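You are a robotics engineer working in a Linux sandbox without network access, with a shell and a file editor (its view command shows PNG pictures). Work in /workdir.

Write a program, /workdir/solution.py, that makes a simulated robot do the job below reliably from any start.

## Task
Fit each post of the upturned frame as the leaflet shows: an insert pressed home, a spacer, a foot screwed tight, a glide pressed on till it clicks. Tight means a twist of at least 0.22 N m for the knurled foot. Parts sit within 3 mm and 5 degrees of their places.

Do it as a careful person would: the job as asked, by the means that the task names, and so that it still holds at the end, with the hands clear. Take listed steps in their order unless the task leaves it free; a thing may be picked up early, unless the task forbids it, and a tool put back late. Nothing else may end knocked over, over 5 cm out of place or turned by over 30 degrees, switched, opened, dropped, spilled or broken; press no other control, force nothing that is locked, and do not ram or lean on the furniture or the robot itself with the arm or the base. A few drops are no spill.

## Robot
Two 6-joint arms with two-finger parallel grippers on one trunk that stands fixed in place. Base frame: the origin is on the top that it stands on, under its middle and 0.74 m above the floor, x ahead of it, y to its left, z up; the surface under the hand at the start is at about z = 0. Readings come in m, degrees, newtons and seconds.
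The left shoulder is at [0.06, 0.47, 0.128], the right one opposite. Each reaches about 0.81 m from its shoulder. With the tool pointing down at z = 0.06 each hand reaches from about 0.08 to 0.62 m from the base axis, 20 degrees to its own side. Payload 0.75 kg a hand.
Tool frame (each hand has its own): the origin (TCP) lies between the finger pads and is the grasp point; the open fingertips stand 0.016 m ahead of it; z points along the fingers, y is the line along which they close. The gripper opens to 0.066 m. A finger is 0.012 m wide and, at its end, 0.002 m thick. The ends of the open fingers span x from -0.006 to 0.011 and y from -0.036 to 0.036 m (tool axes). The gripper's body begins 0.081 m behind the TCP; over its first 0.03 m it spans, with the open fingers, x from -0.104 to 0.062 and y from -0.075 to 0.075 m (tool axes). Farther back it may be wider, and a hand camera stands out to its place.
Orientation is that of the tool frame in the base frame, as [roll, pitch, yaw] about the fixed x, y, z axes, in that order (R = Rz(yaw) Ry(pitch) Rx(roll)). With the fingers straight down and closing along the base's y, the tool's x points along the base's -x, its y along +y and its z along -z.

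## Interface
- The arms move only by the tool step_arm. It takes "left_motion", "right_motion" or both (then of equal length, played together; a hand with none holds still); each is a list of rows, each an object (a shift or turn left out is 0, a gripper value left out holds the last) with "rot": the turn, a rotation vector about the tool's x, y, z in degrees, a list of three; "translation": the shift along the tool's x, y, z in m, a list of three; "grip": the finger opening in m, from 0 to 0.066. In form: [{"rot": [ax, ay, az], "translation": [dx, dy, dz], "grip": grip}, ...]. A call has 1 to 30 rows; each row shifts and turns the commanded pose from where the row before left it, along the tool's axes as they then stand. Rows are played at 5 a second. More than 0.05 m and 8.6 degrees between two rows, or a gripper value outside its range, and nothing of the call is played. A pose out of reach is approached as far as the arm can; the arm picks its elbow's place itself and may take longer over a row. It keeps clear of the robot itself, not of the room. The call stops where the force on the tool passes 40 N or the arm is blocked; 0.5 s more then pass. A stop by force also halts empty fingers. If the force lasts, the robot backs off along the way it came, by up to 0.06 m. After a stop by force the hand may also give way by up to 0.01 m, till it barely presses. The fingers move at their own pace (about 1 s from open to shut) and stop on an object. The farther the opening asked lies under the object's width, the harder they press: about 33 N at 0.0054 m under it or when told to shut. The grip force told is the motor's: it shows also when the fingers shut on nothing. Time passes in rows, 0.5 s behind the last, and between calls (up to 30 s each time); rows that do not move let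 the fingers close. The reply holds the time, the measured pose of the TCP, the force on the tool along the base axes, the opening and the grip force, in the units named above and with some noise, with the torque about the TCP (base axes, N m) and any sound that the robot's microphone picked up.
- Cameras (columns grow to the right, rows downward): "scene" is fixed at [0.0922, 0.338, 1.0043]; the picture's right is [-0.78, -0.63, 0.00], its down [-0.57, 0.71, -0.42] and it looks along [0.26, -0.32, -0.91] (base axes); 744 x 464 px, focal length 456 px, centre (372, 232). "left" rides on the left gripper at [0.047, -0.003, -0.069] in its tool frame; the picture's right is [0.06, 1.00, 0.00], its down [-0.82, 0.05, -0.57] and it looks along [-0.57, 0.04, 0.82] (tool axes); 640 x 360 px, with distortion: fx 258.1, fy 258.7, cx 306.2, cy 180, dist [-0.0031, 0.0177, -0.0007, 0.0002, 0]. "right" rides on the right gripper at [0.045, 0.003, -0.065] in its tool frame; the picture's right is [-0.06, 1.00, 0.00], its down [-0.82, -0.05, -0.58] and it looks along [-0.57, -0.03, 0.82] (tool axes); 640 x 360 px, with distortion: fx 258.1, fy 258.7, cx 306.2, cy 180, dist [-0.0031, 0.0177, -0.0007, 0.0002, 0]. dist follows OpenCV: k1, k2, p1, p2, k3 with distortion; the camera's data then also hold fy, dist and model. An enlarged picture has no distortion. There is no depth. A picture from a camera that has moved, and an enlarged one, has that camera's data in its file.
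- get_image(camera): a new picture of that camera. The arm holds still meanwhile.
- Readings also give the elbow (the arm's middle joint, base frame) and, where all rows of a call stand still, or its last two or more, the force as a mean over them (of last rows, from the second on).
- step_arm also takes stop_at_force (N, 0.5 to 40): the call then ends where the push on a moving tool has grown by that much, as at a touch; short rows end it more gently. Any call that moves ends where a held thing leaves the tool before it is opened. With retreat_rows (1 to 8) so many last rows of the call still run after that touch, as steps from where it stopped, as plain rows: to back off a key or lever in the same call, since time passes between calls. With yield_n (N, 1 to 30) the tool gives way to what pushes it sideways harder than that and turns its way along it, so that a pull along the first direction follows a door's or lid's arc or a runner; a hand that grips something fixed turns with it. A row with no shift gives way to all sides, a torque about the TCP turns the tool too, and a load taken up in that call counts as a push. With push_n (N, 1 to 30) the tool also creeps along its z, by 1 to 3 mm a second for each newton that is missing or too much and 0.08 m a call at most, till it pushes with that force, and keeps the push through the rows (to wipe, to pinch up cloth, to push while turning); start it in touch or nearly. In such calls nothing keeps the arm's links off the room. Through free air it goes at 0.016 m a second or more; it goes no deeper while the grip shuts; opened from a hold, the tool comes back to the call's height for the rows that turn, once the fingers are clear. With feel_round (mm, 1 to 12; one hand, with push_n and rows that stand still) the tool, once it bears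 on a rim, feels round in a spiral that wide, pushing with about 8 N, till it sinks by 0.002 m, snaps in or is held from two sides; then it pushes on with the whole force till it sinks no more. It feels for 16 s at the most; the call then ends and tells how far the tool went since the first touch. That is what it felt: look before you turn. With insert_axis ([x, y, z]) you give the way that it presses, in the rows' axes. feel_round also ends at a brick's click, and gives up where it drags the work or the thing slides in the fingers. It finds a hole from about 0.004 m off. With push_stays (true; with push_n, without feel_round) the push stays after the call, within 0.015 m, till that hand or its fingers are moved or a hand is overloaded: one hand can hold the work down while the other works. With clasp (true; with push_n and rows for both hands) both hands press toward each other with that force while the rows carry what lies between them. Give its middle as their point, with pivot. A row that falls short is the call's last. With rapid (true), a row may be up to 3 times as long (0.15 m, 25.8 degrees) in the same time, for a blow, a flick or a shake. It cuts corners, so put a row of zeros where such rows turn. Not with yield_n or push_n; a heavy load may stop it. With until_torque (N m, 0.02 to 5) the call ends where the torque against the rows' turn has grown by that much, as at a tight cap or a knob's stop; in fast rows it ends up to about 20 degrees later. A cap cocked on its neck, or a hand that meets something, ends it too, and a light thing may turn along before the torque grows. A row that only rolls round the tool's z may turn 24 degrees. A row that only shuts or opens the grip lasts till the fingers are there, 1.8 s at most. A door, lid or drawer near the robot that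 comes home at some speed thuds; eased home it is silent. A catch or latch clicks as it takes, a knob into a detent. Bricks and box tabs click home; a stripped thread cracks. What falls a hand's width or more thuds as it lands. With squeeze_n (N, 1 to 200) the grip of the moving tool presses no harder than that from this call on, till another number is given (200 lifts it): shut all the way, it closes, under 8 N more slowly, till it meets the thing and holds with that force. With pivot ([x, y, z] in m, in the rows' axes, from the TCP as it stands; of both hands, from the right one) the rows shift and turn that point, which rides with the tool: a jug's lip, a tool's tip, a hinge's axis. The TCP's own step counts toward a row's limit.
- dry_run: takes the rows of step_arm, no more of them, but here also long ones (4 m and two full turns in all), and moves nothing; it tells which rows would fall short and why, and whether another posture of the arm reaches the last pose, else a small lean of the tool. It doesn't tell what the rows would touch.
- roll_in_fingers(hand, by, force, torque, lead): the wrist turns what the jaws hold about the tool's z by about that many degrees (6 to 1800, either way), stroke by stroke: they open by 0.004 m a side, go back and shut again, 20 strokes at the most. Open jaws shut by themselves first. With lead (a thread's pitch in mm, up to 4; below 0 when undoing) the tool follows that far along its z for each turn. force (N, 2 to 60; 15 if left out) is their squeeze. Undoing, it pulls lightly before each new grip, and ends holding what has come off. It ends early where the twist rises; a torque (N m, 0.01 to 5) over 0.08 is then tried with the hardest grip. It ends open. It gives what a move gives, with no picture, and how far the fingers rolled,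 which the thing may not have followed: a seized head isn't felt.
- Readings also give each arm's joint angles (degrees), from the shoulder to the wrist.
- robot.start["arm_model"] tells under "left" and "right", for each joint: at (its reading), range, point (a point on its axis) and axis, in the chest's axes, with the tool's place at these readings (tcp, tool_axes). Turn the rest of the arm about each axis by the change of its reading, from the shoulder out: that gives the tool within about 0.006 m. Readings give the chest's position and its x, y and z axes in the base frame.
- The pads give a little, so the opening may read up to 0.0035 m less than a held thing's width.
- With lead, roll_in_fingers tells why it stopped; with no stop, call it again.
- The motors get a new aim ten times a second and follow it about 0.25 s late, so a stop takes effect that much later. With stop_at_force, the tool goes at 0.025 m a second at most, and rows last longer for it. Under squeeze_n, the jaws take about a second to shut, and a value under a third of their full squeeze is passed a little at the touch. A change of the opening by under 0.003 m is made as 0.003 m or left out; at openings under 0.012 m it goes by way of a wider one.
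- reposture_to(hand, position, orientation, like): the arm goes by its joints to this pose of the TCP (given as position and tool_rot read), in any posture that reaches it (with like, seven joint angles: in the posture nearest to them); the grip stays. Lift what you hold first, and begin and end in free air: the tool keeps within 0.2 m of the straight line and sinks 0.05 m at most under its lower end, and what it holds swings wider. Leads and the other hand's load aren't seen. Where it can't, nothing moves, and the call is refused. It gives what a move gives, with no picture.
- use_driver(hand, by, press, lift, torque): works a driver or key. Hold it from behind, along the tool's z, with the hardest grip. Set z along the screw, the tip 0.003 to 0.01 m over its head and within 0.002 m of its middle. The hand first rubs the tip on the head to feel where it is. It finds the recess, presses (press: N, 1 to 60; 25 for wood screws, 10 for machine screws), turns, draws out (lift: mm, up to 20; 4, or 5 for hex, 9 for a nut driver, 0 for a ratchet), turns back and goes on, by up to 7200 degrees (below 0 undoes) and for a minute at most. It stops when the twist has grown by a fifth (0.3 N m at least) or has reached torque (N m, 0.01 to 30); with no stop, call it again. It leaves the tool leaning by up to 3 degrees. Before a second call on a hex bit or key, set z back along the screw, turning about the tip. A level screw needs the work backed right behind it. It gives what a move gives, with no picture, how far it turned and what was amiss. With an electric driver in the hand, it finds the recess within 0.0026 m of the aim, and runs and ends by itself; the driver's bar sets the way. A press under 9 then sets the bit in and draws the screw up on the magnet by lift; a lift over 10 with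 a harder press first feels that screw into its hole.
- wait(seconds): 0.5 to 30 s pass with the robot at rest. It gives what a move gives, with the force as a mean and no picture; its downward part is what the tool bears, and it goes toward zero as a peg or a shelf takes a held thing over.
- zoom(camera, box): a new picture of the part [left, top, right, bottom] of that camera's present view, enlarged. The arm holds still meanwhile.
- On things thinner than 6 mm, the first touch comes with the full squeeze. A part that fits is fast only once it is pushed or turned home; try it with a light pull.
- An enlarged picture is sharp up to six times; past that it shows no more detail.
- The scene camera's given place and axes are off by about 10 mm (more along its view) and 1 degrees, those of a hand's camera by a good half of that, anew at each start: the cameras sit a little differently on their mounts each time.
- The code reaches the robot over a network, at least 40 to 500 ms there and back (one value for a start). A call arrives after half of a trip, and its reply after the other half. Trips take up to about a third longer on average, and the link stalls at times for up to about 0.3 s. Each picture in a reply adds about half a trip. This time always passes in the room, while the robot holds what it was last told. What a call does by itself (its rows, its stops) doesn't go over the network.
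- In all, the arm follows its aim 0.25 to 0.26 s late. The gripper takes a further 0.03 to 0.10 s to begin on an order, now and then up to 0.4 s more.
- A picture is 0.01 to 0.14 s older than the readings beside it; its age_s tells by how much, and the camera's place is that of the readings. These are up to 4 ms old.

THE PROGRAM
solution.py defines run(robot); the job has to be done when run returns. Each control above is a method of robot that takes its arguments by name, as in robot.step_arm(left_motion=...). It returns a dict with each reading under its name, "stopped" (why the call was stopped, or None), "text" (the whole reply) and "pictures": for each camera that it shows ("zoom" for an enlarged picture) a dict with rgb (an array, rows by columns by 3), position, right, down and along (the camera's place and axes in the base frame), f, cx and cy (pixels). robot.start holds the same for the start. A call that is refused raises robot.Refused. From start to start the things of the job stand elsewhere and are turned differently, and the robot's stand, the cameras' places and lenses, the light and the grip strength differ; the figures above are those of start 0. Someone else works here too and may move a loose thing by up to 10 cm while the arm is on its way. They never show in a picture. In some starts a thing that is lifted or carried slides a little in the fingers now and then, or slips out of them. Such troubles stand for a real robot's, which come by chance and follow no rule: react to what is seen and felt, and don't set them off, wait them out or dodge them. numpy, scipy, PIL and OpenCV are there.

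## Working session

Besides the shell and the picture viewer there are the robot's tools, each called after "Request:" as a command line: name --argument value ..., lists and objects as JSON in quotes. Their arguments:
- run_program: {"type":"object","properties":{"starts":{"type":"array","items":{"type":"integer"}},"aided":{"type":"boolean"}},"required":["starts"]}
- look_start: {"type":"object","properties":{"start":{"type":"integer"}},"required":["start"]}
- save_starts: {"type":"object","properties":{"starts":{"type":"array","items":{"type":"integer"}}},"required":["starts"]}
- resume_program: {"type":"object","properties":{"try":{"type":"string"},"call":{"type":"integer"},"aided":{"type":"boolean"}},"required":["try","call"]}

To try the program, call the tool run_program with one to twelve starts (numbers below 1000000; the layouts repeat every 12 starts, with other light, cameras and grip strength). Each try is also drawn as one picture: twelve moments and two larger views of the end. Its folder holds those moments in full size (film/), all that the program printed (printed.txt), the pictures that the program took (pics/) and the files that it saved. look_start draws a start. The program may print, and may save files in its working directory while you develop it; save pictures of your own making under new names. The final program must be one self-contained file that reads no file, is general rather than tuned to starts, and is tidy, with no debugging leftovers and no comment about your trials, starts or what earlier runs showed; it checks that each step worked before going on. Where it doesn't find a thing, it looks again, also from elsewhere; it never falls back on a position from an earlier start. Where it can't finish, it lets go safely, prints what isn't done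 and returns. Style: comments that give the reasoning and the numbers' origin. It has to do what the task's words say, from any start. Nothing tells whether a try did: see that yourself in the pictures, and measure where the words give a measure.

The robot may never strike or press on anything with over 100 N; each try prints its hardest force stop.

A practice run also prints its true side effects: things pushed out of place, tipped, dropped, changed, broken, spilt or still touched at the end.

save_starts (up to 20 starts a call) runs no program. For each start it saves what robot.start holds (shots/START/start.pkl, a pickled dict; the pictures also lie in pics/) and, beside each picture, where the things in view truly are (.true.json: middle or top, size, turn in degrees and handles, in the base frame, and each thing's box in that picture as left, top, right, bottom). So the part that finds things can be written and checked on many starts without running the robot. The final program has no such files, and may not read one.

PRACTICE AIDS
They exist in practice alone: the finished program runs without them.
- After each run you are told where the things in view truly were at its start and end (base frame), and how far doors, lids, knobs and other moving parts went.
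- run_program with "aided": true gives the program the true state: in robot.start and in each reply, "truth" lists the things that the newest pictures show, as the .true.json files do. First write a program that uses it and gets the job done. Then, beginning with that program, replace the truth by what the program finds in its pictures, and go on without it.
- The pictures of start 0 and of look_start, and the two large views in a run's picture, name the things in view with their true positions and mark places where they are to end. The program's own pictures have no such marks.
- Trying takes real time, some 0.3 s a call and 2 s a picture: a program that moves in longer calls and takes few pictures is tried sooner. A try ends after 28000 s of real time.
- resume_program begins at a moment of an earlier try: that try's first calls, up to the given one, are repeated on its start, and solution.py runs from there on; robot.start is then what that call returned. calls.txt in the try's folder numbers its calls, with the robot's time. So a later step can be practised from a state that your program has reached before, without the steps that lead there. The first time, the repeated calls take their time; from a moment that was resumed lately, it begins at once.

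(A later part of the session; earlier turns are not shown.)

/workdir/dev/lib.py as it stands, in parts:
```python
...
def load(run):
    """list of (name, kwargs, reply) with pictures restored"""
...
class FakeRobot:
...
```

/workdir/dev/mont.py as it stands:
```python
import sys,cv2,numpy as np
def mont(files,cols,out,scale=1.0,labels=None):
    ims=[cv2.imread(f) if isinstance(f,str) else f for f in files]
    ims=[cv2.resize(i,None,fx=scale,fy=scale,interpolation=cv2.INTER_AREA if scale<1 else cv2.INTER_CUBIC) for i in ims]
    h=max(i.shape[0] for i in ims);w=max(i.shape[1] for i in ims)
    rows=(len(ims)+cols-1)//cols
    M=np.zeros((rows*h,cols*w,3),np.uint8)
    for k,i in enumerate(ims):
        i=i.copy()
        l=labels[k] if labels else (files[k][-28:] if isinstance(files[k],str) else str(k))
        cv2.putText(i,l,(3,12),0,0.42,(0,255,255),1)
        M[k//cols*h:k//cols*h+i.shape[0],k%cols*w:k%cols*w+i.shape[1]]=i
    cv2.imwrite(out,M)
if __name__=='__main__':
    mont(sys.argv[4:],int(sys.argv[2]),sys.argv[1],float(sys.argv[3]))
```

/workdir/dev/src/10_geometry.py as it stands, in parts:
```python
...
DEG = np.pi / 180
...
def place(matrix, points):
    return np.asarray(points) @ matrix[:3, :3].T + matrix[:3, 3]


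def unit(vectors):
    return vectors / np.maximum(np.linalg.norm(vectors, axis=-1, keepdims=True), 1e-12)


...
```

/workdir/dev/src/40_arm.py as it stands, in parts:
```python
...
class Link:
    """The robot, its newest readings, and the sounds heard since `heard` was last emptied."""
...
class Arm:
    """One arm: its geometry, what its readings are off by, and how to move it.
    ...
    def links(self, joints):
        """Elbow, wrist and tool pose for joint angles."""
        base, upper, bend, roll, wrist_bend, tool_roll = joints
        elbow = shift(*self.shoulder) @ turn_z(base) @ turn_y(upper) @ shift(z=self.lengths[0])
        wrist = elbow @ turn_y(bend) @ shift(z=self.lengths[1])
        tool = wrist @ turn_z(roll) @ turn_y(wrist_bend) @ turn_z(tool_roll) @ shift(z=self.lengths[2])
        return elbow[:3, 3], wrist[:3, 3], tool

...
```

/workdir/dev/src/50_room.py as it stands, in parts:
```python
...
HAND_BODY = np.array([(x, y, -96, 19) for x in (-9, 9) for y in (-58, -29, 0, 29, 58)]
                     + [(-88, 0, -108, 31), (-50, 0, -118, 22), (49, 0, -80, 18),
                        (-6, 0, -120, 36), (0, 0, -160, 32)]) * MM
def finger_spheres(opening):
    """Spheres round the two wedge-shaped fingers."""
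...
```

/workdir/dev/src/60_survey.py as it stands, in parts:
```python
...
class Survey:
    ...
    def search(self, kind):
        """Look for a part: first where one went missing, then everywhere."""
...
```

```bash
cd /workdir/dev; cat src/80_job*
```

```text
# ---------------------------------------------------------------------------
# The job
# ---------------------------------------------------------------------------

PITCH = 1.5 * MM       # of the feet's M10 thread; 4 turns take up the 6 mm that a foot stands proud
TIGHT = 0.35           # N m; 0.22 are asked for, and the joints' friction blurs the reading by 0.1


class Post:
    """One of the frame's posts: the kinds of part on it, and how far the last one is from home."""

    def __init__(self, room, at):
        self.room, self.at = room, at
        self.kinds, self.parts, self.proud, self.binds = [], [], 0.0, False

    def seat(self, kind):
        return self.room.frame.pose @ self.at @ shift(z=kind.seat)

    def heights(self):
        return [(kind, kind.seat + self.proud * (kind is self.kinds[-1])) for kind in self.kinds]

    def has(self, kind):
        return kind in self.kinds and not (self.proud and kind is self.kinds[-1])


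class Job:
    def __init__(self, robot):
        self.link = Link(robot)
        self.arms = [Arm(self.link, "left"), Arm(self.link, "right")]
        self.room = Room(self.arms)
        self.survey = Survey(self.room)
        self.posts = [Post(self.room, at) for at in POST_PLACES]
        self.frame_in_doubt = False

    # -- Keeping track of the frame

    def update_frame(self, at):
        self.room.frame.pose = at
        for post in self.posts:
            post.parts = [Part(kind, at @ post.at @ shift(z=height)) for kind, height in post.heights()]
        self.room.fitted = [part for post in self.posts for part in post.parts]

    def sight_post(self, view, post, blockers=()):
        """The foot of a post as a near view shows it, by the frame and what is fitted on it."""
        shape = FRAME
        for each in self.posts:
            for kind, height in each.heights():
                shape = shape.joined(kind.shape, each.at @ shift(z=height))
        frame = self.room.frame.pose
        top = frame @ post.at @ shift(z=POST_TOP)
        fit = sight(view, Thing(shape, frame), top, spread((3, 3, 1), (0.3, 0.3, 1)),
                    spread((6, 6, 1), (0.3, 0.3, 2)), blockers, good=0.78)
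        P('  post',self.link.robot.n,round(fit.quality,2),fit.count,(to_vector(inverse(top)@fit.pose@inverse(frame)@top)*[1e3,1e3,1e3,57,57,57]).round(1)) #D
        if fit.quality < 0.5:
            self.frame_in_doubt = True
            raise Trouble("the frame is not where it was")
        top = place(fit.pose @ post.at, [0, 0, POST_TOP])
        upright = shift(*top[:2]) @ turn_z(heading(fit.pose[:, 0]))
        self.update_frame(upright @ inverse(post.at))
        return shift(z=top[2] - POST_TOP) @ upright

    # -- Getting a part into the right hand

    def choose(self, kind, posts):
        """The post to serve next, the way to take a part for it, and the part."""
        room = self.room
        parts = [part for part in room.loose if part.kind is kind]
        outs = [ways_by_hold(room, kind, post.seat(kind), STANDING_HOLDS, post.parts) for post in posts]
        ins = [ways_by_hold(room, kind, part.pose, STANDING_HOLDS, [part])
               or ways_by_hold(room, kind, part.pose, HANDING_HOLDS, [part]) for part in parts]
        # A hold that does not suit the post means setting the part down once on the way.
        plans = [[min(((way.cost + (out[key].cost if key in out else 50), way) for key, way in taking.items()),
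                      key=lambda plan: plan[0], default=(1000, None)) for taking in ins] for out in outs]
        pairs = [pair for pair in zip(*linear_sum_assignment([[cost for cost, _ in row] for row in plans]))
                 if plans[pair[0]][pair[1]][1]]
        P(' choose',[[round(c) for c,_ in row] for row in plans],[round(min((w.cost for w in o.values()),default=-1)) for o in outs]) #D
        if not pairs:
            room.loose = [part for part in room.loose if part not in parts]
            raise Trouble(f"no hand can get at a {kind.name}")
        # The most awkward post comes first, while the others are still low.
        row, column = max(pairs, key=lambda pair: min((way.cost for way in outs[pair[0]].values()), default=0))
        return posts[row], plans[row][column][1], parts[column]

    def ferry_places(self, load, post):
        """Ways to stand a load on the bare table, where a hand that reaches the post can take it."""
        room, kind = self.room, load.kind
        onward = ways_by_hold(room, kind, post.seat(kind), STANDING_HOLDS, post.parts) if post else {}
        arms = [load.arm] + [min(onward.values(), key=lambda way: way.cost).arm] if onward else [load.arm]
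        found = []
        for spot in self.survey.free_spots(arms):
            for azimuth in kind.azimuths(0)[::3]:
                at = kind.resting(spot, 0, azimuth)
                way = best_way(room, load.arm, kind, at, load.hold)
                costs = [way.cost + out.cost + again.cost for (arm, _), out in onward.items() if way
                         for again in [best_way(room, arm, kind, at, out.hold)] if again]
                if costs or (way and not onward):
                    found.append((min(costs, default=way.cost), way, at))
            if len(found) >= 8:
                break
        return [(way, at) for _, way, at in sorted(found, key=lambda entry: entry[0])]

    def set_down(self, load, post=None):
        """Stand a load upright on a spot that a last look shows to be bare."""
        arm, kind, room = load.arm, load.kind, self.room
        for way, at in self.ferry_places(load, post):
            room.travel(arm, way.look)
            view = load.sight()
            P('  spot',(at[:2,3]*1e3).round(),round(way.cost),round(clutter(view, at[:3, 3], [load.part()]),3)) #D
            if clutter(view, at[:3, 3], [load.part()]) < TIDY:
                break
            self.survey.views.append(view)
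        else:
            raise Trouble(f"no place was found to set the {kind.name} down")
        tool = nearest_tool(kind, at, load.hold, way.tool)
        arm.go(shift(z=30 * MM) @ tool)
        arm.come_down_to(shift(z=3 * MM) @ tool, 1.3 * MM)
        arm.go(shift(z=-1.5 * MM) @ tool, pace=0.07)
        room.lost_at = at[:3, 3]
        part = find_part([release(arm, way)], kind, at[:3, 3], room.tall_things(), 25 * MM, contrast=0.2)
        if part is None:
            raise Trouble(f"the {kind.name} has not stayed where it was set down")
        P('  stood',((part.pose[:3,3]-at[:3,3])*1e3).round(1),round(lean(part.pose)/DEG,1)) #D
        room.loose.append(part)

    # -- Fitting

    def press_home(self, arm, kind):
        """Press harder and harder until the part is heard to snap in, and ease off."""
        # Push fits take up to 25 N, the reading includes some friction, and the robot stops at 40 N.
        felt = arm.pressing
        for force in (12, 20, 27, 33, 36):
            if "snap" in self.link.heard or "click" in self.link.heard:
                break
            felt = arm.press(arm.pressing + min(force - felt, 12))
            P('   press',round(arm.pressing),arm.reading('ft_force'),(arm.miss(arm.tool_at(arm.goal))*1e3).round(1)) #D
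        arm.press(0)
        return "snap" in self.link.heard or "click" in self.link.heard

    def lower(self, load, way, post):
        """Bring a load down into its place on a post, as far as it goes freely; tells if it went in."""
        arm, kind = load.arm, load.kind
        self.room.travel(arm, way.look)
        view = load.sight()
        seat = self.sight_post(view, post, [load.part()]) @ shift(z=kind.seat)
        tool = nearest_tool(kind, seat, load.hold, way.tool)
        if np.abs(to_vector(inverse(way.tool) @ tool)[3:]).max() > 6 * DEG:
            return False
        arm.go(shift(z=kind.travel + 12 * MM) @ tool, pace=0.5)
        arm.come_down_to(shift(z=kind.travel + 2.5 * MM) @ tool, 0.6 * MM, tries=6, depth_counts=0.25)
        P('  over',self.link.robot.n,(arm.miss(tool)*1e3).round(1)) #D
        self.link.heard = ""
        # A part that has missed its opening is still at the height where it should have engaged.
        engaged = kind.travel - min(2.5 * MM, (kind.travel - kind.proud) / 3)
        arm.go(shift(z=kind.travel - 6 * MM) @ tool, pace=0.1, stop_at_force=25)
        P('  in',(arm.miss(tool)*1e3).round(1),arm.reading('ft_force')) #D
        if arm.miss(tool)[2] > engaged:
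            arm.press(5)
            P('  in5',(arm.miss(tool)*1e3).round(1),arm.reading('ft_force')) #D
        if arm.miss(tool)[2] > engaged and kind is not GLIDES:
            arm.play([{}] * 5, push_n=8, feel_round=4, insert_axis=(-tool[2, :3]).tolist())
            P('  felt',(arm.miss(tool)*1e3).round(1),arm.reading('ft_force')) #D
            if arm.miss(tool)[2] > engaged:
                arm.back_off()
                return False
        rest = kind.proud - 2 * MM - (arm.tool_at(arm.goal) - tool)[2, 3]
        if rest < 0:
            arm.pressing = 0
            arm.go(shift(z=rest) @ arm.tool_at(arm.goal), pace=0.1, stop_at_force=25)
        P('  down',(arm.miss(tool)*1e3).round(1),arm.reading('ft_force')) #D
        if not load.is_held():
            raise Trouble(f"the {kind.name} has slipped out of the fingers")
        return True

    def put_on(self, load, post):
        """Put a load onto a post, if that can be done as it is held, and see that it stays there."""
        arm, kind = load.arm, load.kind
        for _ in range(3):
            way = best_way(self.room, arm, kind, post.seat(kind), load.hold, post.parts)
            if way is None:
                return False
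            self.room.balked.append(way.tool)
            if self.lower(load, way, post):
                self.room.balked.pop()
                break
        else:
            return False
        home = kind is INSERTS and self.press_home(arm, kind)
        arm.press(0)
        view = release(arm, way)
        post.kinds.append(kind)
        post.proud = 0 if home else kind.proud
        self.check_top(view, post)
        return True

    def check_top(self, view, post):
        """See that a post's newest part is on it; gives its height over its seat, good to 0.3 mm."""
        kind, height = post.heights()[-1]
        part = Part(kind, self.sight_post(view, post) @ shift(z=height))
        fit = sight(view, part, part.pose @ shift(*kind.middle),
                         spread((1, 1, 1), (1, 1, 1)), spread((3, 3, 3), (3, 3, 3)))
        P('  top',round(fit.quality,2),fit.found,(to_vector(inverse(part.pose)@fit.pose)*[1e3,1e3,1e3,57,57,57]).round(1),tr(self.link.robot,post)) #D
        if not fit.found:
            post.kinds.pop()
            post.proud, self.room.lost_at = 0, part.middle
            self.update_frame(self.room.frame.pose)
            raise Trouble(f"the {kind.name} is not on its post")
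        # One view cannot tell higher from nearer, but a fitted part is centred on its post.
        fit = Fit([view], part, spread((0.2, 0.2, 5), (0.5, 0.5, 1)), start=fit.pose)
        P('  height',round((post.proud + place(fit.pose, kind.middle)[2] - part.middle[2])*1e3,1),round(fit.quality,2)) #D
        return post.proud + place(fit.pose, kind.middle)[2] - part.middle[2]

    def push_with_fingertips(self, kind, post):
        """Press a part home from above."""
        way = min(ways_by_hold(self.room, kind, post.seat(kind), STANDING_HOLDS, post.parts).values(),
                  key=lambda way: way.cost, default=None)
        if way is None:
            raise Trouble(f"no hand can get at the {kind.name} to press it")
        arm = way.arm
        # So far apart, the tips bear on the floor of an insert's recess, either side of its thread.
        arm.grip(15 * MM)
        self.room.travel(arm, way.look)
        top = place(self.sight_post(arm.look(), post), [0, 0, kind.seat + kind.height - 3 * MM * (kind is INSERTS)])
        corners = place(way.tool, TIP_CORNERS)
        tool = shift(*top - [*corners.mean(axis=0)[:2], corners[:, 2].min()]) @ way.tool
        arm.go(shift(z=25 * MM) @ tool)
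        arm.come_down_to(shift(z=kind.proud + 6 * MM) @ tool, 1 * MM)
        self.link.heard = ""
        arm.go(tool, pace=0.1, stop_at_force=25)
        home = self.press_home(arm, kind)
        arm.back_off()
        arm.grip(kind.width + PLAY)
        arm.follow([way.look], 0.6)
        post.proud = 0 if home else kind.proud
        height = self.check_top(arm.look(), post)
        # If it stays silent twice, it may have gone home earlier, which its height tells.
        if not (home or post.binds and height < kind.proud / 2):
            post.binds = True
            raise Trouble(f"the {kind.name} does not snap in")
        post.proud, post.binds = 0, False

    def sweep(self, post):
        """The arm, hold and range of spins (from the highest) for the best strokes round a foot."""
        options, seat = [], post.seat(FEET)
        for arm, angle in itertools.product(self.arms, np.array([0, 12, 18, 24, 30, 38]) * DEG):
            # Upright, the foot's axis goes on the wrist's, so that no other joint has to move.
            hold = hold_for(FEET, angle, 3 * MM) if angle else shift(-FINGERTIP[0]) @ hold_for(FEET, 0, 5 * MM)
            run = []
            for spin in np.arange(360, -360, -10) * DEG:
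                tool = tool_for(seat, hold, spin)
                low, high = arm.joints_for(tool), arm.joints_for(shift(z=FEET.proud + 8 * MM) @ tool)
                if (low is None or high is None or abs(low[3]) > 50 * DEG
                        or self.room.clearance(arm, [low], FEET.width + PLAY, post.parts)[0] < 8 * MM):
                    run = []
                    continue
                run = [(spin, low, high)] if run and np.abs(low - run[-1][1]).max() > 25 * DEG else run + [(spin, low, high)]
                # Upright, only the wrist turns. Tilted, the whole arm swings and strays from the circle.
                run = run[-10:] if angle else run[-19:]
                middle = run[len(run) // 2]
                look = look_joints(arm, tool_for(seat, hold, middle[0]), 70 * MM)
                if len(run) > 4 and look is not None:
                    cost = (200 / len(run) + angle / DEG / 4 + abs(middle[1][3]) / DEG / 3 + abs(middle[1][5]) / DEG / 40
                            + max(0, 30 - min(each[2][2] for each in run) / DEG) / 2)
                    options.append((Way(arm, hold, tool_for(seat, hold, middle[0]), look, cost), [each[0] for each in run]))
        if not options:
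            raise Trouble("no hand can get round the foot to turn it")
        return min(options, key=lambda option: option[0].cost)

    def screw(self, post):
        """Turn a foot clockwise, stroke by stroke, until it twice resists with the torque asked for."""
        way, spins = self.sweep(post)
        arm, middle = way.arm, len(spins) // 2
        arm.grip(FEET.width + PLAY)
        self.room.travel(arm, way.look)
        seat = self.sight_post(arm.look(), post) @ shift(z=FEET.seat)
        seat = shift(*seat[:3, 3]) @ pose(post.seat(FEET)[:3, :3])
        P(' screw',arm.side,round((np.pi-lean(way.hold))/DEG),len(spins),round(way.cost)) #D

        def tool(index):
            return tool_for(shift(z=post.proud) @ seat, way.hold, spins[index])

        def swing(first, last, **options):
            arm.regain_aim()
            step = 1 if last > first else -1
            return arm.go(*map(tool, range(first, last + step, step)), **options)

        arm.go(shift(z=25 * MM) @ tool(middle))
        arm.come_down_to(tool(middle), 1 * MM)
        turned, resisted, reached = 0.0, 0, middle
        if post.binds:
            # A thread that has started askew is freed by turning it back.
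            swing(reached, len(spins) - 1, pace=1.2)
            grasp(arm, post.parts[-1])
            swing(len(spins) - 1, 0, pace=0.6)
            arm.grip(FEET.width + PLAY)
            reached = 0
        while resisted < 2:
            if turned > 2 * np.pi * (FEET.proud / PITCH + 2):
                break
            swing(reached, 0, pace=1.2)
            P('   at',(arm.miss(tool(0))*1e3).round(1)) #D
            if np.linalg.norm(arm.miss(tool(0))[:2]) > 2.5 * MM:
                arm.come_down_to(tool(0), 1.5 * MM)
            # The stop comes 0.25 s late, so fast strokes get a grip that slips before a thread strips.
            closing = resisted or 2 * np.pi * post.proud / PITCH < spins[0] - spins[-1] + 30 * DEG
            grasp(arm, post.parts[-1], None if closing else 15)
            before = arm.tool
            reply = swing(0, len(spins) - 1, pace=0.3 if closing else 1.0, until_torque=TIGHT)
            stroke = (heading(before[:, 1]) - heading(arm.tool[:, 1]) + np.pi / 2) % (2 * np.pi) - np.pi / 2
            P('   stroke',self.link.robot.n,round(stroke/DEG),round((turned+stroke)/DEG),(arm.miss(tool(-1))*1e3).round(1),arm.reading('ft_force'),arm.reading('torque')) #D
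            arm.grip(FEET.width + PLAY)
            turned += stroke
            post.proud = max(post.proud - PITCH * stroke / (2 * np.pi), 0.1 * MM)
            reached = int(np.clip(stroke / (10 * DEG), 0, len(spins) - 1))
            resisted = 0 if not reply["stopped"] else resisted + 1 if stroke < 25 * DEG else 1
        swing(reached, middle, pace=1.2)
        arm.go(shift(z=25 * MM) @ tool(middle))
        arm.follow([way.look], 0.6)
        post.proud = max(self.check_top(arm.look(), post), 0.1 * MM)
        post.binds = post.proud > 1 * MM
        if post.binds:
            raise Trouble(f"the foot stays {post.proud / MM:.1f} mm above its seat")
        if resisted < 2:
            raise Trouble("the foot turns on without getting tight")
        post.proud = 0

    # -- The order of work

    def step(self, kind, posts):
        """Do the next thing that brings the posts nearer to having their parts of a kind."""
        for post in posts:
            if kind in post.kinds:
                return self.screw(post) if kind is FEET else self.push_with_fingertips(kind, post)
        if not any(part.kind is kind for part in self.room.loose):
            self.survey.search(kind)
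        post, way, part = self.choose(kind, posts)
        load = take(self.room, way, part)
        if lean(load.hold) < 120 * DEG:
            load = hand_over(self.room, load)
        if not self.put_on(load, post):
            self.set_down(load, post)

    def recover(self):
        """After trouble: get both hands empty and clear, and find the frame again if need be."""
        for arm in self.arms:
            if arm.load and not arm.load.is_held():
                self.room.lost_at, arm.load = arm.tool[:3, 3], None
            if not arm.parked:
                if not arm.load:
                    arm.grip(min(max(arm.opening + 8 * MM, 30 * MM), OPEN))
                arm.back_off()
        if self.frame_in_doubt:
            self.update_frame(self.survey.find_frame_again())
            self.frame_in_doubt = False
        for arm in self.arms:
            if arm.load:
                self.set_down(hand_over(self.room, arm.load) if lean(arm.load.hold) < 120 * DEG else arm.load)

    def fit_all(self, kind):
        # Each post takes up to three steps (ferry, put on, fasten); the rest are for setbacks.
        troubled = False
        for _ in range(24):
            posts = [post for post in self.posts if not post.has(kind)]
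            if not posts:
                return
            try:
                if troubled:
                    self.recover()
                troubled = False
                self.step(kind, posts)
                CK(self) #D
            except Trouble as trouble:
                print(f"Setback: {trouble}.")
                P('TROUBLE',self.link.robot.n,trouble) #D
                troubled = True
        raise Trouble(f"too many setbacks with the {kind.name}")

    def work(self):
        self.survey.explore()
        for kind in KINDS:
            find_parts(self.room, kind, self.survey.views, self.survey.views, 4)
        P(self.link.robot.n,'survey',len(self.survey.views),''.join(p.kind.name[0] for p in self.room.loose)); CK(self); ST0(self) #D
        for kind in KINDS:
            self.fit_all(kind)

    def finish(self):
        """Get both hands empty and clear, whatever has happened, and tell what is not done."""
        for action in [self.recover] + [functools.partial(self.room.park, arm) for arm in self.arms]:
            try:
                action()
            except Trouble as trouble:
                print(f"While clearing the hands: {trouble}.")
        for number, post in enumerate(self.posts, 1):
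            missing = [kind.name for kind in KINDS if not post.has(kind)]
            if missing:
                print(f"Not done on post {number}: {', '.join(missing)}.")


def run(robot):
    robot=Rec(robot) #D
    job = Job(robot)
    try:
        job.work()
    except Trouble as trouble:
        print(f"Giving up: {trouble}.")
    job.finish()
    P('end',robot.n,job.link.readings.get('time'),round(time.time()-robot.t0),round(time.process_time()),__import__('resource').getrusage(0).ru_maxrss//1000) #D
```

```bash
cd /workdir/dev; cat build.py rec.py lib.py e0.py e13.py e14.py ed.py
```

```text
import sys,glob,re
src=''.join(open(f).read() for f in sorted(glob.glob('/workdir/dev/src/*.py')))
if len(sys.argv)>1: src+=open('/workdir/dev/rec.py').read()+''.join(open(f).read() for f in sys.argv[1:])
else: src=''.join(l for l in src.splitlines(True) if not l.rstrip().endswith('#D'))
open('/workdir/solution.py','w').write(src); compile(src,'solution.py','exec')

# ======================= DEV ONLY =======================
import pickle, time, sys, traceback, os
np.set_printoptions(precision=4,suppress=True,linewidth=170)
_out=None
def P(*a):
    global _out
    if _out is None: _out=open('out.txt','w')
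    print(*a,file=_out,flush=True)
class Rec:
    def __init__(s,robot):
        s._r=robot; s.start=robot.start; s.Refused=robot.Refused; s.n=0; s.truth=robot.start.get('truth'); s.f=open('rec.pkl','wb'); s._put('start',{},robot.start); s.t0=time.time()
    def _put(s,name,kw,r):
        rec=dict(r); rec['pictures']={c:{a:b for a,b in p.items() if a!='rgb'} for c,p in r.get('pictures',{}).items()}
        pickle.dump((name,kw,rec),s.f); s.f.flush()
    def __getattr__(s,name):
        def f(**kw):
            s.n+=1
            try: r=getattr(s._r,name)(**kw)
            except s.Refused as e:
                s._put(name,kw,{'refused':str(e)}); raise
            if r.get('truth'): s.truth=r['truth']
            s._put(name,kw,r); return r
        return f
def extra(r): return r['text'].split('chest axes')[1].split('\n',1)[-1].split(']]')[-1].replace('\n',' ')[:400]
KN={k.name:k for k in KINDS}
def _load(run):
    L=[]
    with open(run+'/rec.pkl','rb') as f:
        while True:
            try: L.append(pickle.load(f))
            except EOFError: break
    import glob
    fs=sorted([f for f in glob.glob(run+'/pics/*.png') if not f.split('/')[-1].startswith('000_')],key=lambda f:int(f.split('/')[-1].split('_')[0])); j=0
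    for i,(n,k,r) in enumerate(L):
        for c,p in r.get('pictures',{}).items():
            if i==0: p['file']=f'{run}/pics/000_{c}.png'
            else: p['file']=fs[j]; j+=1
    return L
def _pic(p): return dict(p,rgb=cv2.imread(p['file'])[:,:,::-1].copy())
def CK(job):
    room=job.room; rb=job.arms[0].link.robot
    with open('ck.pkl','ab') as f:
        pickle.dump(dict(n=rb.n,origin=getattr(job,'origin',os.getcwd()),errors=[a.errors for a in job.arms],frame=room.frame.pose,leaflet=room.leaflet[0].pose,
            loose=[(p.kind.name,p.pose) for p in room.loose],posts=[[k.name for k in p.kinds] for p in job.posts],proud=[p.proud for p in job.posts],parked=[a.parked for a in job.arms]),f)
    P('CK',rb.n)
def RESUME(robot,run,n):
    run='/workdir/runs/'+run; ck=None
    with open(run+'/ck.pkl','rb') as f:
        while True:
            try: c=pickle.load(f)
            except EOFError: break
            if c['n']<=n: ck=c
    L=_load(ck['origin']); now=robot.start; robot.n=n
    robot.start=dict(L[0][2]); robot.start['pictures']={c:_pic(p) for c,p in robot.start['pictures'].items()}
    job=Job(robot); job.origin=ck['origin']; room=job.room; link=job.arms[0].link
    for a,e,pk in zip(job.arms,ck['errors'],ck['parked']): a.errors=e; a.calibrated=True; a.register(a.first_view); a.parked=pk
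    for i,(nm,k,r) in enumerate(L[:52]):
        if 'left_position' in r: link.readings=r
        if nm=='get_image':
            a=job.arms[k['camera']=='right']; a.aim=np.zeros(6); job.survey.views.append(a.view(_pic(r['pictures'][k['camera']])))
    link.readings=now if 'left_position' in now else robot.wait(seconds=.5)
    for a in job.arms: a.aim=np.zeros(6); a.lose_aim()
    room.frame=Thing(FRAME,ck['frame']); job.survey.mark_leaflet(Thing(LEAFLET,ck['leaflet']))
    room.loose=[Part(KN[k],at) for k,at in ck['loose']]
    for p,ks in zip(job.posts,ck['posts']): p.kinds=[KN[k] for k in ks]
    for p,x in zip(job.posts,ck.get('proud',[0]*4)): p.proud=x
    job.update_frame(room.frame.pose)
    return job
def tr(robot,post): 
    return [(t['name'].split()[-1],t['centre'],t.get('tilt'),t['yaw']) for t in robot.truth or [] if t['centre'][2]>.05 and ('frame' in t['name'] or np.linalg.norm(np.array(t['centre'][:2])-post.seat(INSERTS)[:2,3])<.04)]
def ST0(job): pickle.dump(dict(errors=[a.errors for a in job.arms],frame=job.room.frame.pose,leaflet=job.room.leaflet[0].pose),open('state.pkl','wb'))
import glob as _g, json
for _f in sorted(_g.glob('/workdir/dev/src/*.py')): exec(compile(open(_f).read(),_f,'exec'))
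import pickle, glob
np.set_printoptions(precision=4,suppress=True,linewidth=170)
from mont import mont
def load(run):
    """list of (name, kwargs, reply) with pictures restored"""
    run=glob.glob(f'/workdir/runs/{run}')[0]; L=[]
    with open(run+'/rec.pkl','rb') as f:
        while True:
            try: L.append(pickle.load(f))
            except EOFError: break
    fs=sorted([f for f in glob.glob(run+'/pics/*.png') if not f.split('/')[-1].startswith('000_')],key=lambda f:int(f.split('/')[-1].split('_')[0])); j=0
    for i,(n,k,r) in enumerate(L):
        for c,p in r.get('pictures',{}).items():
            if i==0: p['file']=f'{run}/pics/000_{c}.png'
            else: p['file']=fs[j]; j+=1
    return L
def pic(p):
    if isinstance(p,str): p=dict(json.load(open(p[:-4]+'.json')),file=p)
    return dict(p,rgb=cv2.imread(p['file'])[:,:,::-1].copy())
def bright(rgb,sc=1,g=0.6):
    im=cv2.resize(rgb[:,:,::-1],None,fx=sc,fy=sc,interpolation=cv2.INTER_CUBIC); return (255*(im/255.)**g).astype(np.uint8)
def dots(im,uv,sc=1,col=(0,255,0),r=1):
    for u in uv:
        if np.abs(u).max()<5000: cv2.circle(im,tuple(int(x) for x in np.round((u+.5)*sc-.5)),r,col,-1)
    return im
class FakeRobot:
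    def __init__(s,L): s.start=dict(L[0][2]); s.start['pictures']={c:pic(p) for c,p in s.start['pictures'].items()}
def replay(run,sel=None):
    """room, views (calibrated, with .n = call number, .truth), list"""
    L=load(run); st=pickle.load(open(glob.glob(f'/workdir/runs/{run}')[0]+'/state.pkl','rb')); link=Link(FakeRobot(L)); arms=[Arm(link,'left'),Arm(link,'right')]
    for a,e in zip(arms,st['errors']): a.errors=e; a.calibrated=True; a.register(a.first_view)
    room=Room(arms); room.frame=Thing(FRAME,st['frame']); room.leaflet=[Thing(LEAFLET,st['leaflet']),Thing(LEAFLET_STAND,st['leaflet'])]; V=[]; tr=None
    for i,(n,k,r) in enumerate(L):
        if 'left_position' in r: link.readings=r
        if r.get('truth'): tr=r['truth']
        if n=='get_image' and k['camera']!='scene' and (sel is None or i in sel):
            a=arms[k['camera']=='right']; a.aim=np.zeros(6); v=a.view(pic(r['pictures'][k['camera']])); v.n=i; v.truth=tr; V.append(v)
    return room,V,L
def truth_parts(L,room):
    T={}
    for n,k,r in L:
        for t in r.get('truth') or []: T[t['name'].split()[-1],tuple(t['centre'])]=t
    f=[t for k,t in T.items() if k[0]=='frame'][0]; F=shift(*f['centre'][:2])@turn_z(f['yaw']*DEG)
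    if F[:3,0]@room.frame.pose[:3,0]<0: F=F@turn_z(np.pi)
    G=room.frame.pose@inverse(F)
    return [(k[0],place(G,t['centre']),t) for k,t in T.items() if k[0]!='frame']
def P(*a): print(*a)
def replay2(run,origin):
    """views of a resumed run: room, {call: view}, list"""
    room,_,L0=replay(origin,sel=[]); link=room.arms[0].link
    run=glob.glob(f'/workdir/runs/{run}')[0]; L=[]
    with open(run+'/rec.pkl','rb') as f:
        while True:
            try: L.append(pickle.load(f))
            except EOFError: break
    fs=sorted(glob.glob(run+'/pics/*.png'),key=lambda f:int(f.split('/')[-1].split('_')[0]))
    need=sum(len(r.get('pictures',{})) for n,k,r in L[1:]); fs=fs[len(fs)-need:]; j=0; V={}
    n0=int(open(run+'/calls.txt').read().strip().split('\n')[-1].split()[0])-len(L)+1
    for i,(n,k,r) in enumerate(L):
        if 'left_position' in r: link.readings=r
        if i and n=='get_image':
            p=r['pictures'][k['camera']]; p['file']=fs[j]; j+=1
            a=room.arms[k['camera']=='right']; a.aim=np.zeros(6); v=a.view(pic(p)); v.n=n0+i; v.truth=r.get('truth'); V[v.n]=v
    return room,V,L
def overlay(v,things,box=None,sc=2):
    im=bright(v.rgb,sc,0.8)
    for t in things: dots(im,Edges(v,t,spacing=4).pixels,sc)
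    return im if box is None else im[box[1]*sc:box[3]*sc,box[0]*sc:box[2]*sc]
def job_at(run,n,origin=None):
    """offline Job from the checkpoint at or before call n of a run (no robot)"""
    run=glob.glob(f'/workdir/runs/{run}')[0]; ck=None
    with open(run+'/ck.pkl','rb') as f:
        while True:
            try: c=pickle.load(f)
            except EOFError: break
            if c['n']<=n: ck=c
    o=ck['origin'].split('/')[-1]; L=load(o); job=Job(FakeRobot(L)); room=job.room; link=job.link; link.robot.n=n
    for a,e,pk in zip(job.arms,ck['errors'],ck['parked']): a.errors=e; a.calibrated=True; a.register(a.first_view); a.parked=pk
    for i,(nm,k,r) in enumerate(L[:52]):
        if 'left_position' in r: link.readings=r
        if nm=='get_image':
            a=job.arms[k['camera']=='right']; a.aim=np.zeros(6); job.survey.views.append(a.view(pic(r['pictures'][k['camera']])))
    M=[]
    with open(run+'/rec.pkl','rb') as f:
        while True:
            try: M.append(pickle.load(f))
            except EOFError: break
    n0=0 if run.endswith(o) else int(open(run+'/calls.txt').read().strip().split('\n')[-1].split()[0])-len(M)+1
    for i,(nm,k,r) in enumerate(M):
        if n0+i<=n and 'left_position' in r: link.readings=r
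    for a in job.arms: a.aim=np.zeros(6); a.lose_aim()
    room.frame=Thing(FRAME,ck['frame']); job.survey.mark_leaflet(Thing(LEAFLET,ck['leaflet']))
    KN={k.name:k for k in KINDS}
    room.loose=[Part(KN[k],at) for k,at in ck['loose']]
    for p,ks,x in zip(job.posts,ck['posts'],ck['proud']): p.kinds=[KN[k] for k in ks]; p.proud=x
    job.update_frame(room.frame.pose)
    return job
def show(L,a,b,side='left'):
    for i in range(a,b+1):
        n,k,r=L[i]; m=k.get(side+'_motion') or k.get('left_motion') or k.get('right_motion') or []
        tot=np.sum([x.get('translation',[0,0,0]) for x in m],0)*1e3 if m else ''
        print(i,n,len(m),np.round(tot,1) if m else '',{a:b for a,b in k.items() if 'motion' not in a and a not in('like','orientation')},np.round(np.array(r.get(side+'_position',[0,0,0]))*1e3,1),r.get(side+'_ft_force'),r.get(side+'_grip_width'),r.get('heard') or '',(r.get('stopped') or '')[:70],r.get('refused',''))
def view_at(job,L,n):
    for i in range(n,-1,-1):
        if 'left_position' in L[i][2]: job.link.readings=L[i][2]; break
    k=L[n][1]; a=job.arms[k['camera']=='right']; a.aim=np.zeros(6); v=a.view(pic(L[n][2]['pictures'][k['camera']])); v.n=n; v.truth=L[n][2].get('truth'); return v
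def fitted_shape(job):
    shape=FRAME
    for each in job.posts:
        for kind,h in each.heights(): shape=shape.joined(kind.shape,each.at@shift(z=h))
    return shape
def overlay2(v,t,blockers=(),sc=2):
    im=bright(v.rgb,sc,0.6); e=Edges(v,t,blockers); o,s=e.offsets(1.5); ok=(s>FAINT_EDGE)&(abs(o)<1)
    dots(im,e.pixels[ok],sc); dots(im,e.pixels[~ok],sc,(0,0,255)); return im
def rp(r,side): return pose(Rotation.from_euler('xyz',r[side+'_tool_rot'],degrees=True).as_matrix(),r[side+'_position'])
def commands(L,side):
    """integrated commanded pose per call"""
    C=None; out={}
    for i,(n,k,r) in enumerate(L):
        if n=='reposture_to' and k['hand']==side and 'refused' not in r: C=pose(Rotation.from_euler('xyz',k['orientation'],degrees=True).as_matrix(),k['position'])
        if side+'_motion' in k and C is not None and 'refused' not in r:
            for x in k[side+'_motion']: C=C@from_vector(np.r_[x.get('translation',[0,0,0]),np.array(x.get('rot',[0,0,0]))*DEG])
            if r['stopped']: C=rp(r,side)
        if C is not None and (side+'_motion' in k or k.get('hand')==side) and 'refused' not in r: out[i]=C
    return out
def cks(run):
    out=[]
    with open(glob.glob(f'/workdir/runs/{run}')[0]+'/ck.pkl','rb') as f:
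        while True:
            try: out.append(pickle.load(f))
            except EOFError: return out
def apply_ck(job,ck,frame=None):
    KN={k.name:k for k in KINDS}
    for p,ks,x in zip(job.posts,ck['posts'],ck['proud']): p.kinds=[KN[k] for k in ks]; p.proud=x
    job.room.loose=[Part(KN[k],at) for k,at in ck['loose']]
    job.update_frame(ck['frame'] if frame is None else frame)

def run(robot):
    robot=Rec(robot)
    try:
        job=RESUME(robot,'013_start5',667)
        for kind in KINDS: job.fit_all(kind)
        job.finish()
    except Exception: P(traceback.format_exc())
    P('end',robot.n,time.time()-robot.t0,time.process_time())
def run(robot):
    robot=Rec(robot)
    try:
        job=Job(robot); room=job.room; rng=np.random.default_rng(int(time.time()*1e3)%100000); out=[]
        for arm in job.arms: room.park(arm)
        for arm in job.arms:
            n=0
            while n<300:
                r,a=rng.uniform(.07,.26),rng.uniform(-100,100)*DEG
                spot=arm.shoulder[:2]+r*np.array([np.cos(a),np.sin(a)])
                if n%4==0: spot=np.array([rng.uniform(.02,.2),rng.uniform(-.2,.2)])
                tool=shift(*spot,rng.choice([.02,.03,.07,.15]))@tool_attitude(rng.uniform(-np.pi,np.pi),rng.choice([0,0,10,20,30,40,50,-20])*DEG)
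                q=arm.joints_for(tool)
                if q is None or room.clearance(arm,[q],.044,room.unexplored)[0]<-.015: continue
                n+=1; up=q-np.array([0,20,15,0,0,0])*DEG
                path=np.vstack([np.linspace(arm.aim,up,11)[1:],np.linspace(up,q,19)[1:]]); last=arm.links(arm.aim)[2]; rows=[]
                for j in path:
                    T=arm.links(j)[2]; st=to_vector(inverse(last)@T); rows.append({"translation":st[:3].tolist(),"rot":(st[3:]/DEG).tolist()}); last=T
                try: t=robot.dry_run(**{arm.side+'_motion':rows})['text']
                except robot.Refused as e: t='REFUSED '+str(e)
                out.append((arm.side,path,t))
        pickle.dump(out,open('dry.pkl','wb'))
    except Exception: P(traceback.format_exc())
    P('end',robot.n,time.time()-robot.t0,time.process_time())
import sys
def sub(f,a,b,cnt=1):
    p='/workdir/dev/src/'+f; s=open(p).read()
    assert s.count(a)>=1, (f,a[:60])
    assert cnt!=1 or s.count(a)==1, ('many',f,a[:60])
    open(p,'w').write(s.replace(a,b))
def cut(f,a,b,new):
    p='/workdir/dev/src/'+f; s=open(p).read(); i=s.index(a); j=s.index(b,i) if b else len(s)
    open(p,'w').write(s[:i]+new+s[j:])
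```

```bash
cd /workdir/dev; cat > /tmp/d1.py <<'EOF'
import pickle,collections,re
D=pickle.load(open('/workdir/runs/017_start3/dry.pkl','rb'))
print(len(D))
c=collections.Counter(re.sub(r'[-\d.]+','#',t)[:260] for s,p,t in D)
for k,v in c.most_common(25): print(v,k)
for s,p,t in D[:60]:
    if 'body' in t: print(t[:900]); break
EOF
python /tmp/d1.py
```

```text
600
504 every row is in reach
7 left hand would fall short: row # (row #: the arm would meet the robot's body; short by # m and # degrees; no clear posture reaches the last pose from here; it does with the tool turned by [#, #, #] degrees about the base axes)
7 right hand would fall short: row # (row #: the arm would meet the robot's body; short by # m and # degrees; no clear posture reaches the last pose from here; it does with the tool turned by [#, #, #] degrees about the base axes)
7 right hand would fall short: row #, # (row #: the arm would meet the robot's body; short by # m and # degrees; no clear posture reaches the last pose from here; it does with the tool turned by [#, #, #] degrees about the base axes)
7 right hand would fall short: row #, #, #, #, # (row #: the arm would meet the robot's body; short by # m and # degrees; no clear posture reaches the last pose from here)
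7 right hand would fall short: row #, #, #, # (row #: the arm would meet the robot's body; short by # m and # degrees; no clear posture reaches the last pose from here; it does with the tool turned by [#, #, #] degrees about the base axes)
6 left hand would fall short: row #, #, # (row #: the arm would meet the robot's body; short by # m and # degrees; no clear posture reaches the last pose from here)
6 right hand would fall short: row #, #, # (row #: the arm would meet the robot's body; short by # m and # degrees; no clear posture reaches the last pose from here; it does with the tool turned by [#, #, #] degrees about the base axes)
5 left hand would fall short: row #, # (row #: the arm would meet the robot's body; short by # m and # degrees; no clear posture reaches the last pose from here)
4 left hand would fall short: row #, # (row #: the arm would meet the robot's body; short by # m and # degrees; no clear posture reaches the last pose from here; it does with the tool turned by [#, #, #] degrees about the base axes)
4 left hand would fall short: row #, #, #, #, # (row #: the arm would meet the robot's body; short by # m and # degrees; no clear posture reaches the last pose from here)
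4 right hand would fall short: row #, #, #, # (row #: the arm would meet the robot's body; short by # m and # degrees; no clear posture reaches the last pose from here)
3 left hand would fall short: row #, #, # (row #: the arm would meet the robot's body; short by # m and # degrees; no clear posture reaches the last pose from here; it does with the tool turned by [#, #, #] degrees about the base axes)
2 left hand would fall short: row #, #, #, #, #, # (row #: the arm would meet the robot's body; short by # m and # degrees; no clear posture reaches the last pose from here)
2 left hand would fall short: row #, #, #, # (row #: the arm would meet the robot's body; short by # m and # degrees; no clear posture reaches the last pose from here)
2 left hand would fall short: row #, #, #, #, #, # (row #: the arm would meet the robot's body; short by # m and # degrees; no clear posture reaches the last pose from here; it does with the tool turned by [#, #, #] degrees about the base axes)
2 left hand would fall short: row #, #, #, # (row #: the arm would meet the robot's body; short by # m and # degrees; no clear posture reaches the last pose from here; it does with the tool turned by [#, #, #] degrees about the base axes)
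2 right hand would fall short: row #, #, #, #, # (row #: the arm would meet the robot's body; short by # m and # degrees; no clear posture reaches the last pose from here; it does with the tool turned by [#, #, #] degrees about the base axes)
2 right hand would fall short: row #, # (row #: the arm would meet the robot's body; short by # m and # degrees; no clear posture reaches the last pose from here)
2 right hand would fall short: row #, #, # (row #: the arm would meet the robot's body; short by # m and # degrees; no clear posture reaches the last pose from here)
1 left hand would fall short: row #, #, # (row #: the arm would meet the robot's body; short by # m and # degrees; another posture of the arm reaches the last pose)
1 left hand would fall short: row #, #, #, #, # (row #: the arm would meet the robot's body; short by # m and # degrees; no clear posture reaches the last pose from here; it does with the tool turned by [#, #, #] degrees about the base axes)
1 left hand would fall short: row #, #, #, #, #, #, # (row #: the arm would meet the robot's body; short by # m and # degrees; another posture of the arm reaches the last pose)
1 left hand would fall short: row #, #, #, #, #, #, #, # (row #: the arm would meet the robot's body; short by # m and # degrees; no clear posture reaches the last pose from here)
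1 left hand would fall short: row #, #, #, #, #, #, #, #, # (row #: the arm would meet the robot's body; short by # m and # degrees; another posture of the arm reaches the last pose)
left hand would fall short: row 27, 28 (row 27: the arm would meet the robot's body; short by 0.009 m and 2.0 degrees; no clear posture reaches the last pose from here; it does with the tool turned by [-11.0, 11.0, 0.0] degrees about the base axes)
```

View /workdir/start0/pics/000_scene.png

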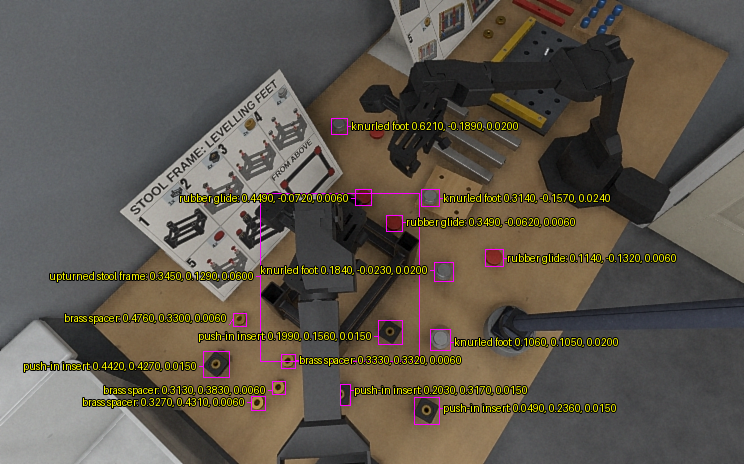

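```bash
cd /workdir/dev; cat > /tmp/d2.py <<'EOF'
exec(open('/workdir/dev/lib.py').read())
import re,collections
D=pickle.load(open('/workdir/runs/017_start3/dry.pkl','rb'))
L=load('016_start3'); link=Link(FakeRobot(L)); arms=[Arm(link,'left'),Arm(link,'right')]
print([a.shoulder for a in arms], arms[0].limits/DEG)
X=[]
for s,p,t in D:
    a=arms[s=='right']
    m=re.search(r'fall short: row ([\d, ]+) \(row (\d+): ([^;]*)',t)
    if not m:
        X+= [(a,q,0) for q in p[-6:]]
    else:
        rows=[int(x) for x in m.group(1).split(',')]
        if 'body' not in m.group(3): print(t[:200]); continue
        f=rows[0]-1
        X+=[(a,q,0) for q in p[max(f-3,0):f]]+[(a,p[f],1)]
y=np.array([x[2] for x in X]); print(len(y),y.sum())
hand=np.vstack([finger_spheres(.066),HAND_BODY]); nf=len(finger_spheres(.066))
F=[]
for a,q,l in X:
    e,w,T=a.links(q); c=place(T,hand[:,:3]); r=hand[:,3]
    u=unit(e-a.shoulder); t=np.clip((c-a.shoulder)@u,0,a.lengths[0]); du=np.linalg.norm(c-a.shoulder-t[:,None]*u,axis=1)-r
    rad=np.linalg.norm(c[:,:2]-a.shoulder[:2],axis=1)-r
    pole=np.linalg.norm(c[:,:2],axis=1)-r
    i=du.argmin(); j=rad.argmin()
    F.append((du[i],t[i],i-nf,rad[j],c[j,2],j-nf,pole.min(),c[pole.argmin(),2],*q/DEG))
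F=np.array(F); F[:,[0,1,3,4,6,7]]*=1e3
np.set_printoptions(precision=0,linewidth=200)
print(F[y==1][np.argsort(F[y==1][:,0])])
pickle.dump((F,y,[(a.side,q) for a,q,l in X]),open('/tmp/F.pkl','wb'))
EOF
python /tmp/d2.py
```

```text
Traceback (most recent call last):
  File "/tmp/d2.py", line 1, in <module>
    exec(open('/workdir/dev/lib.py').read())
    ~~~~^^^^^^^^^^^^^^^^^^^^^^^^^^^^^^^^^^^^
  File "<string>", line 5, in <module>
ModuleNotFoundError: No module named 'mont'
```

```bash
cd /workdir/dev; sed -i 's#^from mont import mont#import sys; sys.path.insert(0,"/workdir/dev")\nfrom mont import mont#' lib.py; python /tmp/d2.py
```

```text
[array([0.0601, 0.4703, 0.1279]), array([ 0.0601, -0.4697,  0.1279])] [[-175.      175.    ]
 [ -92.7835   81.2165]
 [  -9.208   166.792 ]
 [-175.      175.    ]
 [-105.0583  125.9417]
 [-175.      175.    ]]
right hand would fall short: row 9, 10 (row 9: the arm can't take that pose from this posture; short by 0.013 m and 8.0 degrees; another posture of the arm reaches the last pose)
3404 95
[[  29.   26.   10. ...    0.   65.  167.]
 [  31.   27.   10. ...    0.   67.  163.]
 [  47.   27.   10. ...    0.   68.  151.]
 ...
 [ 202.  306.   10. ...   33.  102. -141.]
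 [ 252.  128.   14. ...  123.   29. -148.]
 [ 287.  306.   14. ...  -57.   65.  114.]]
```

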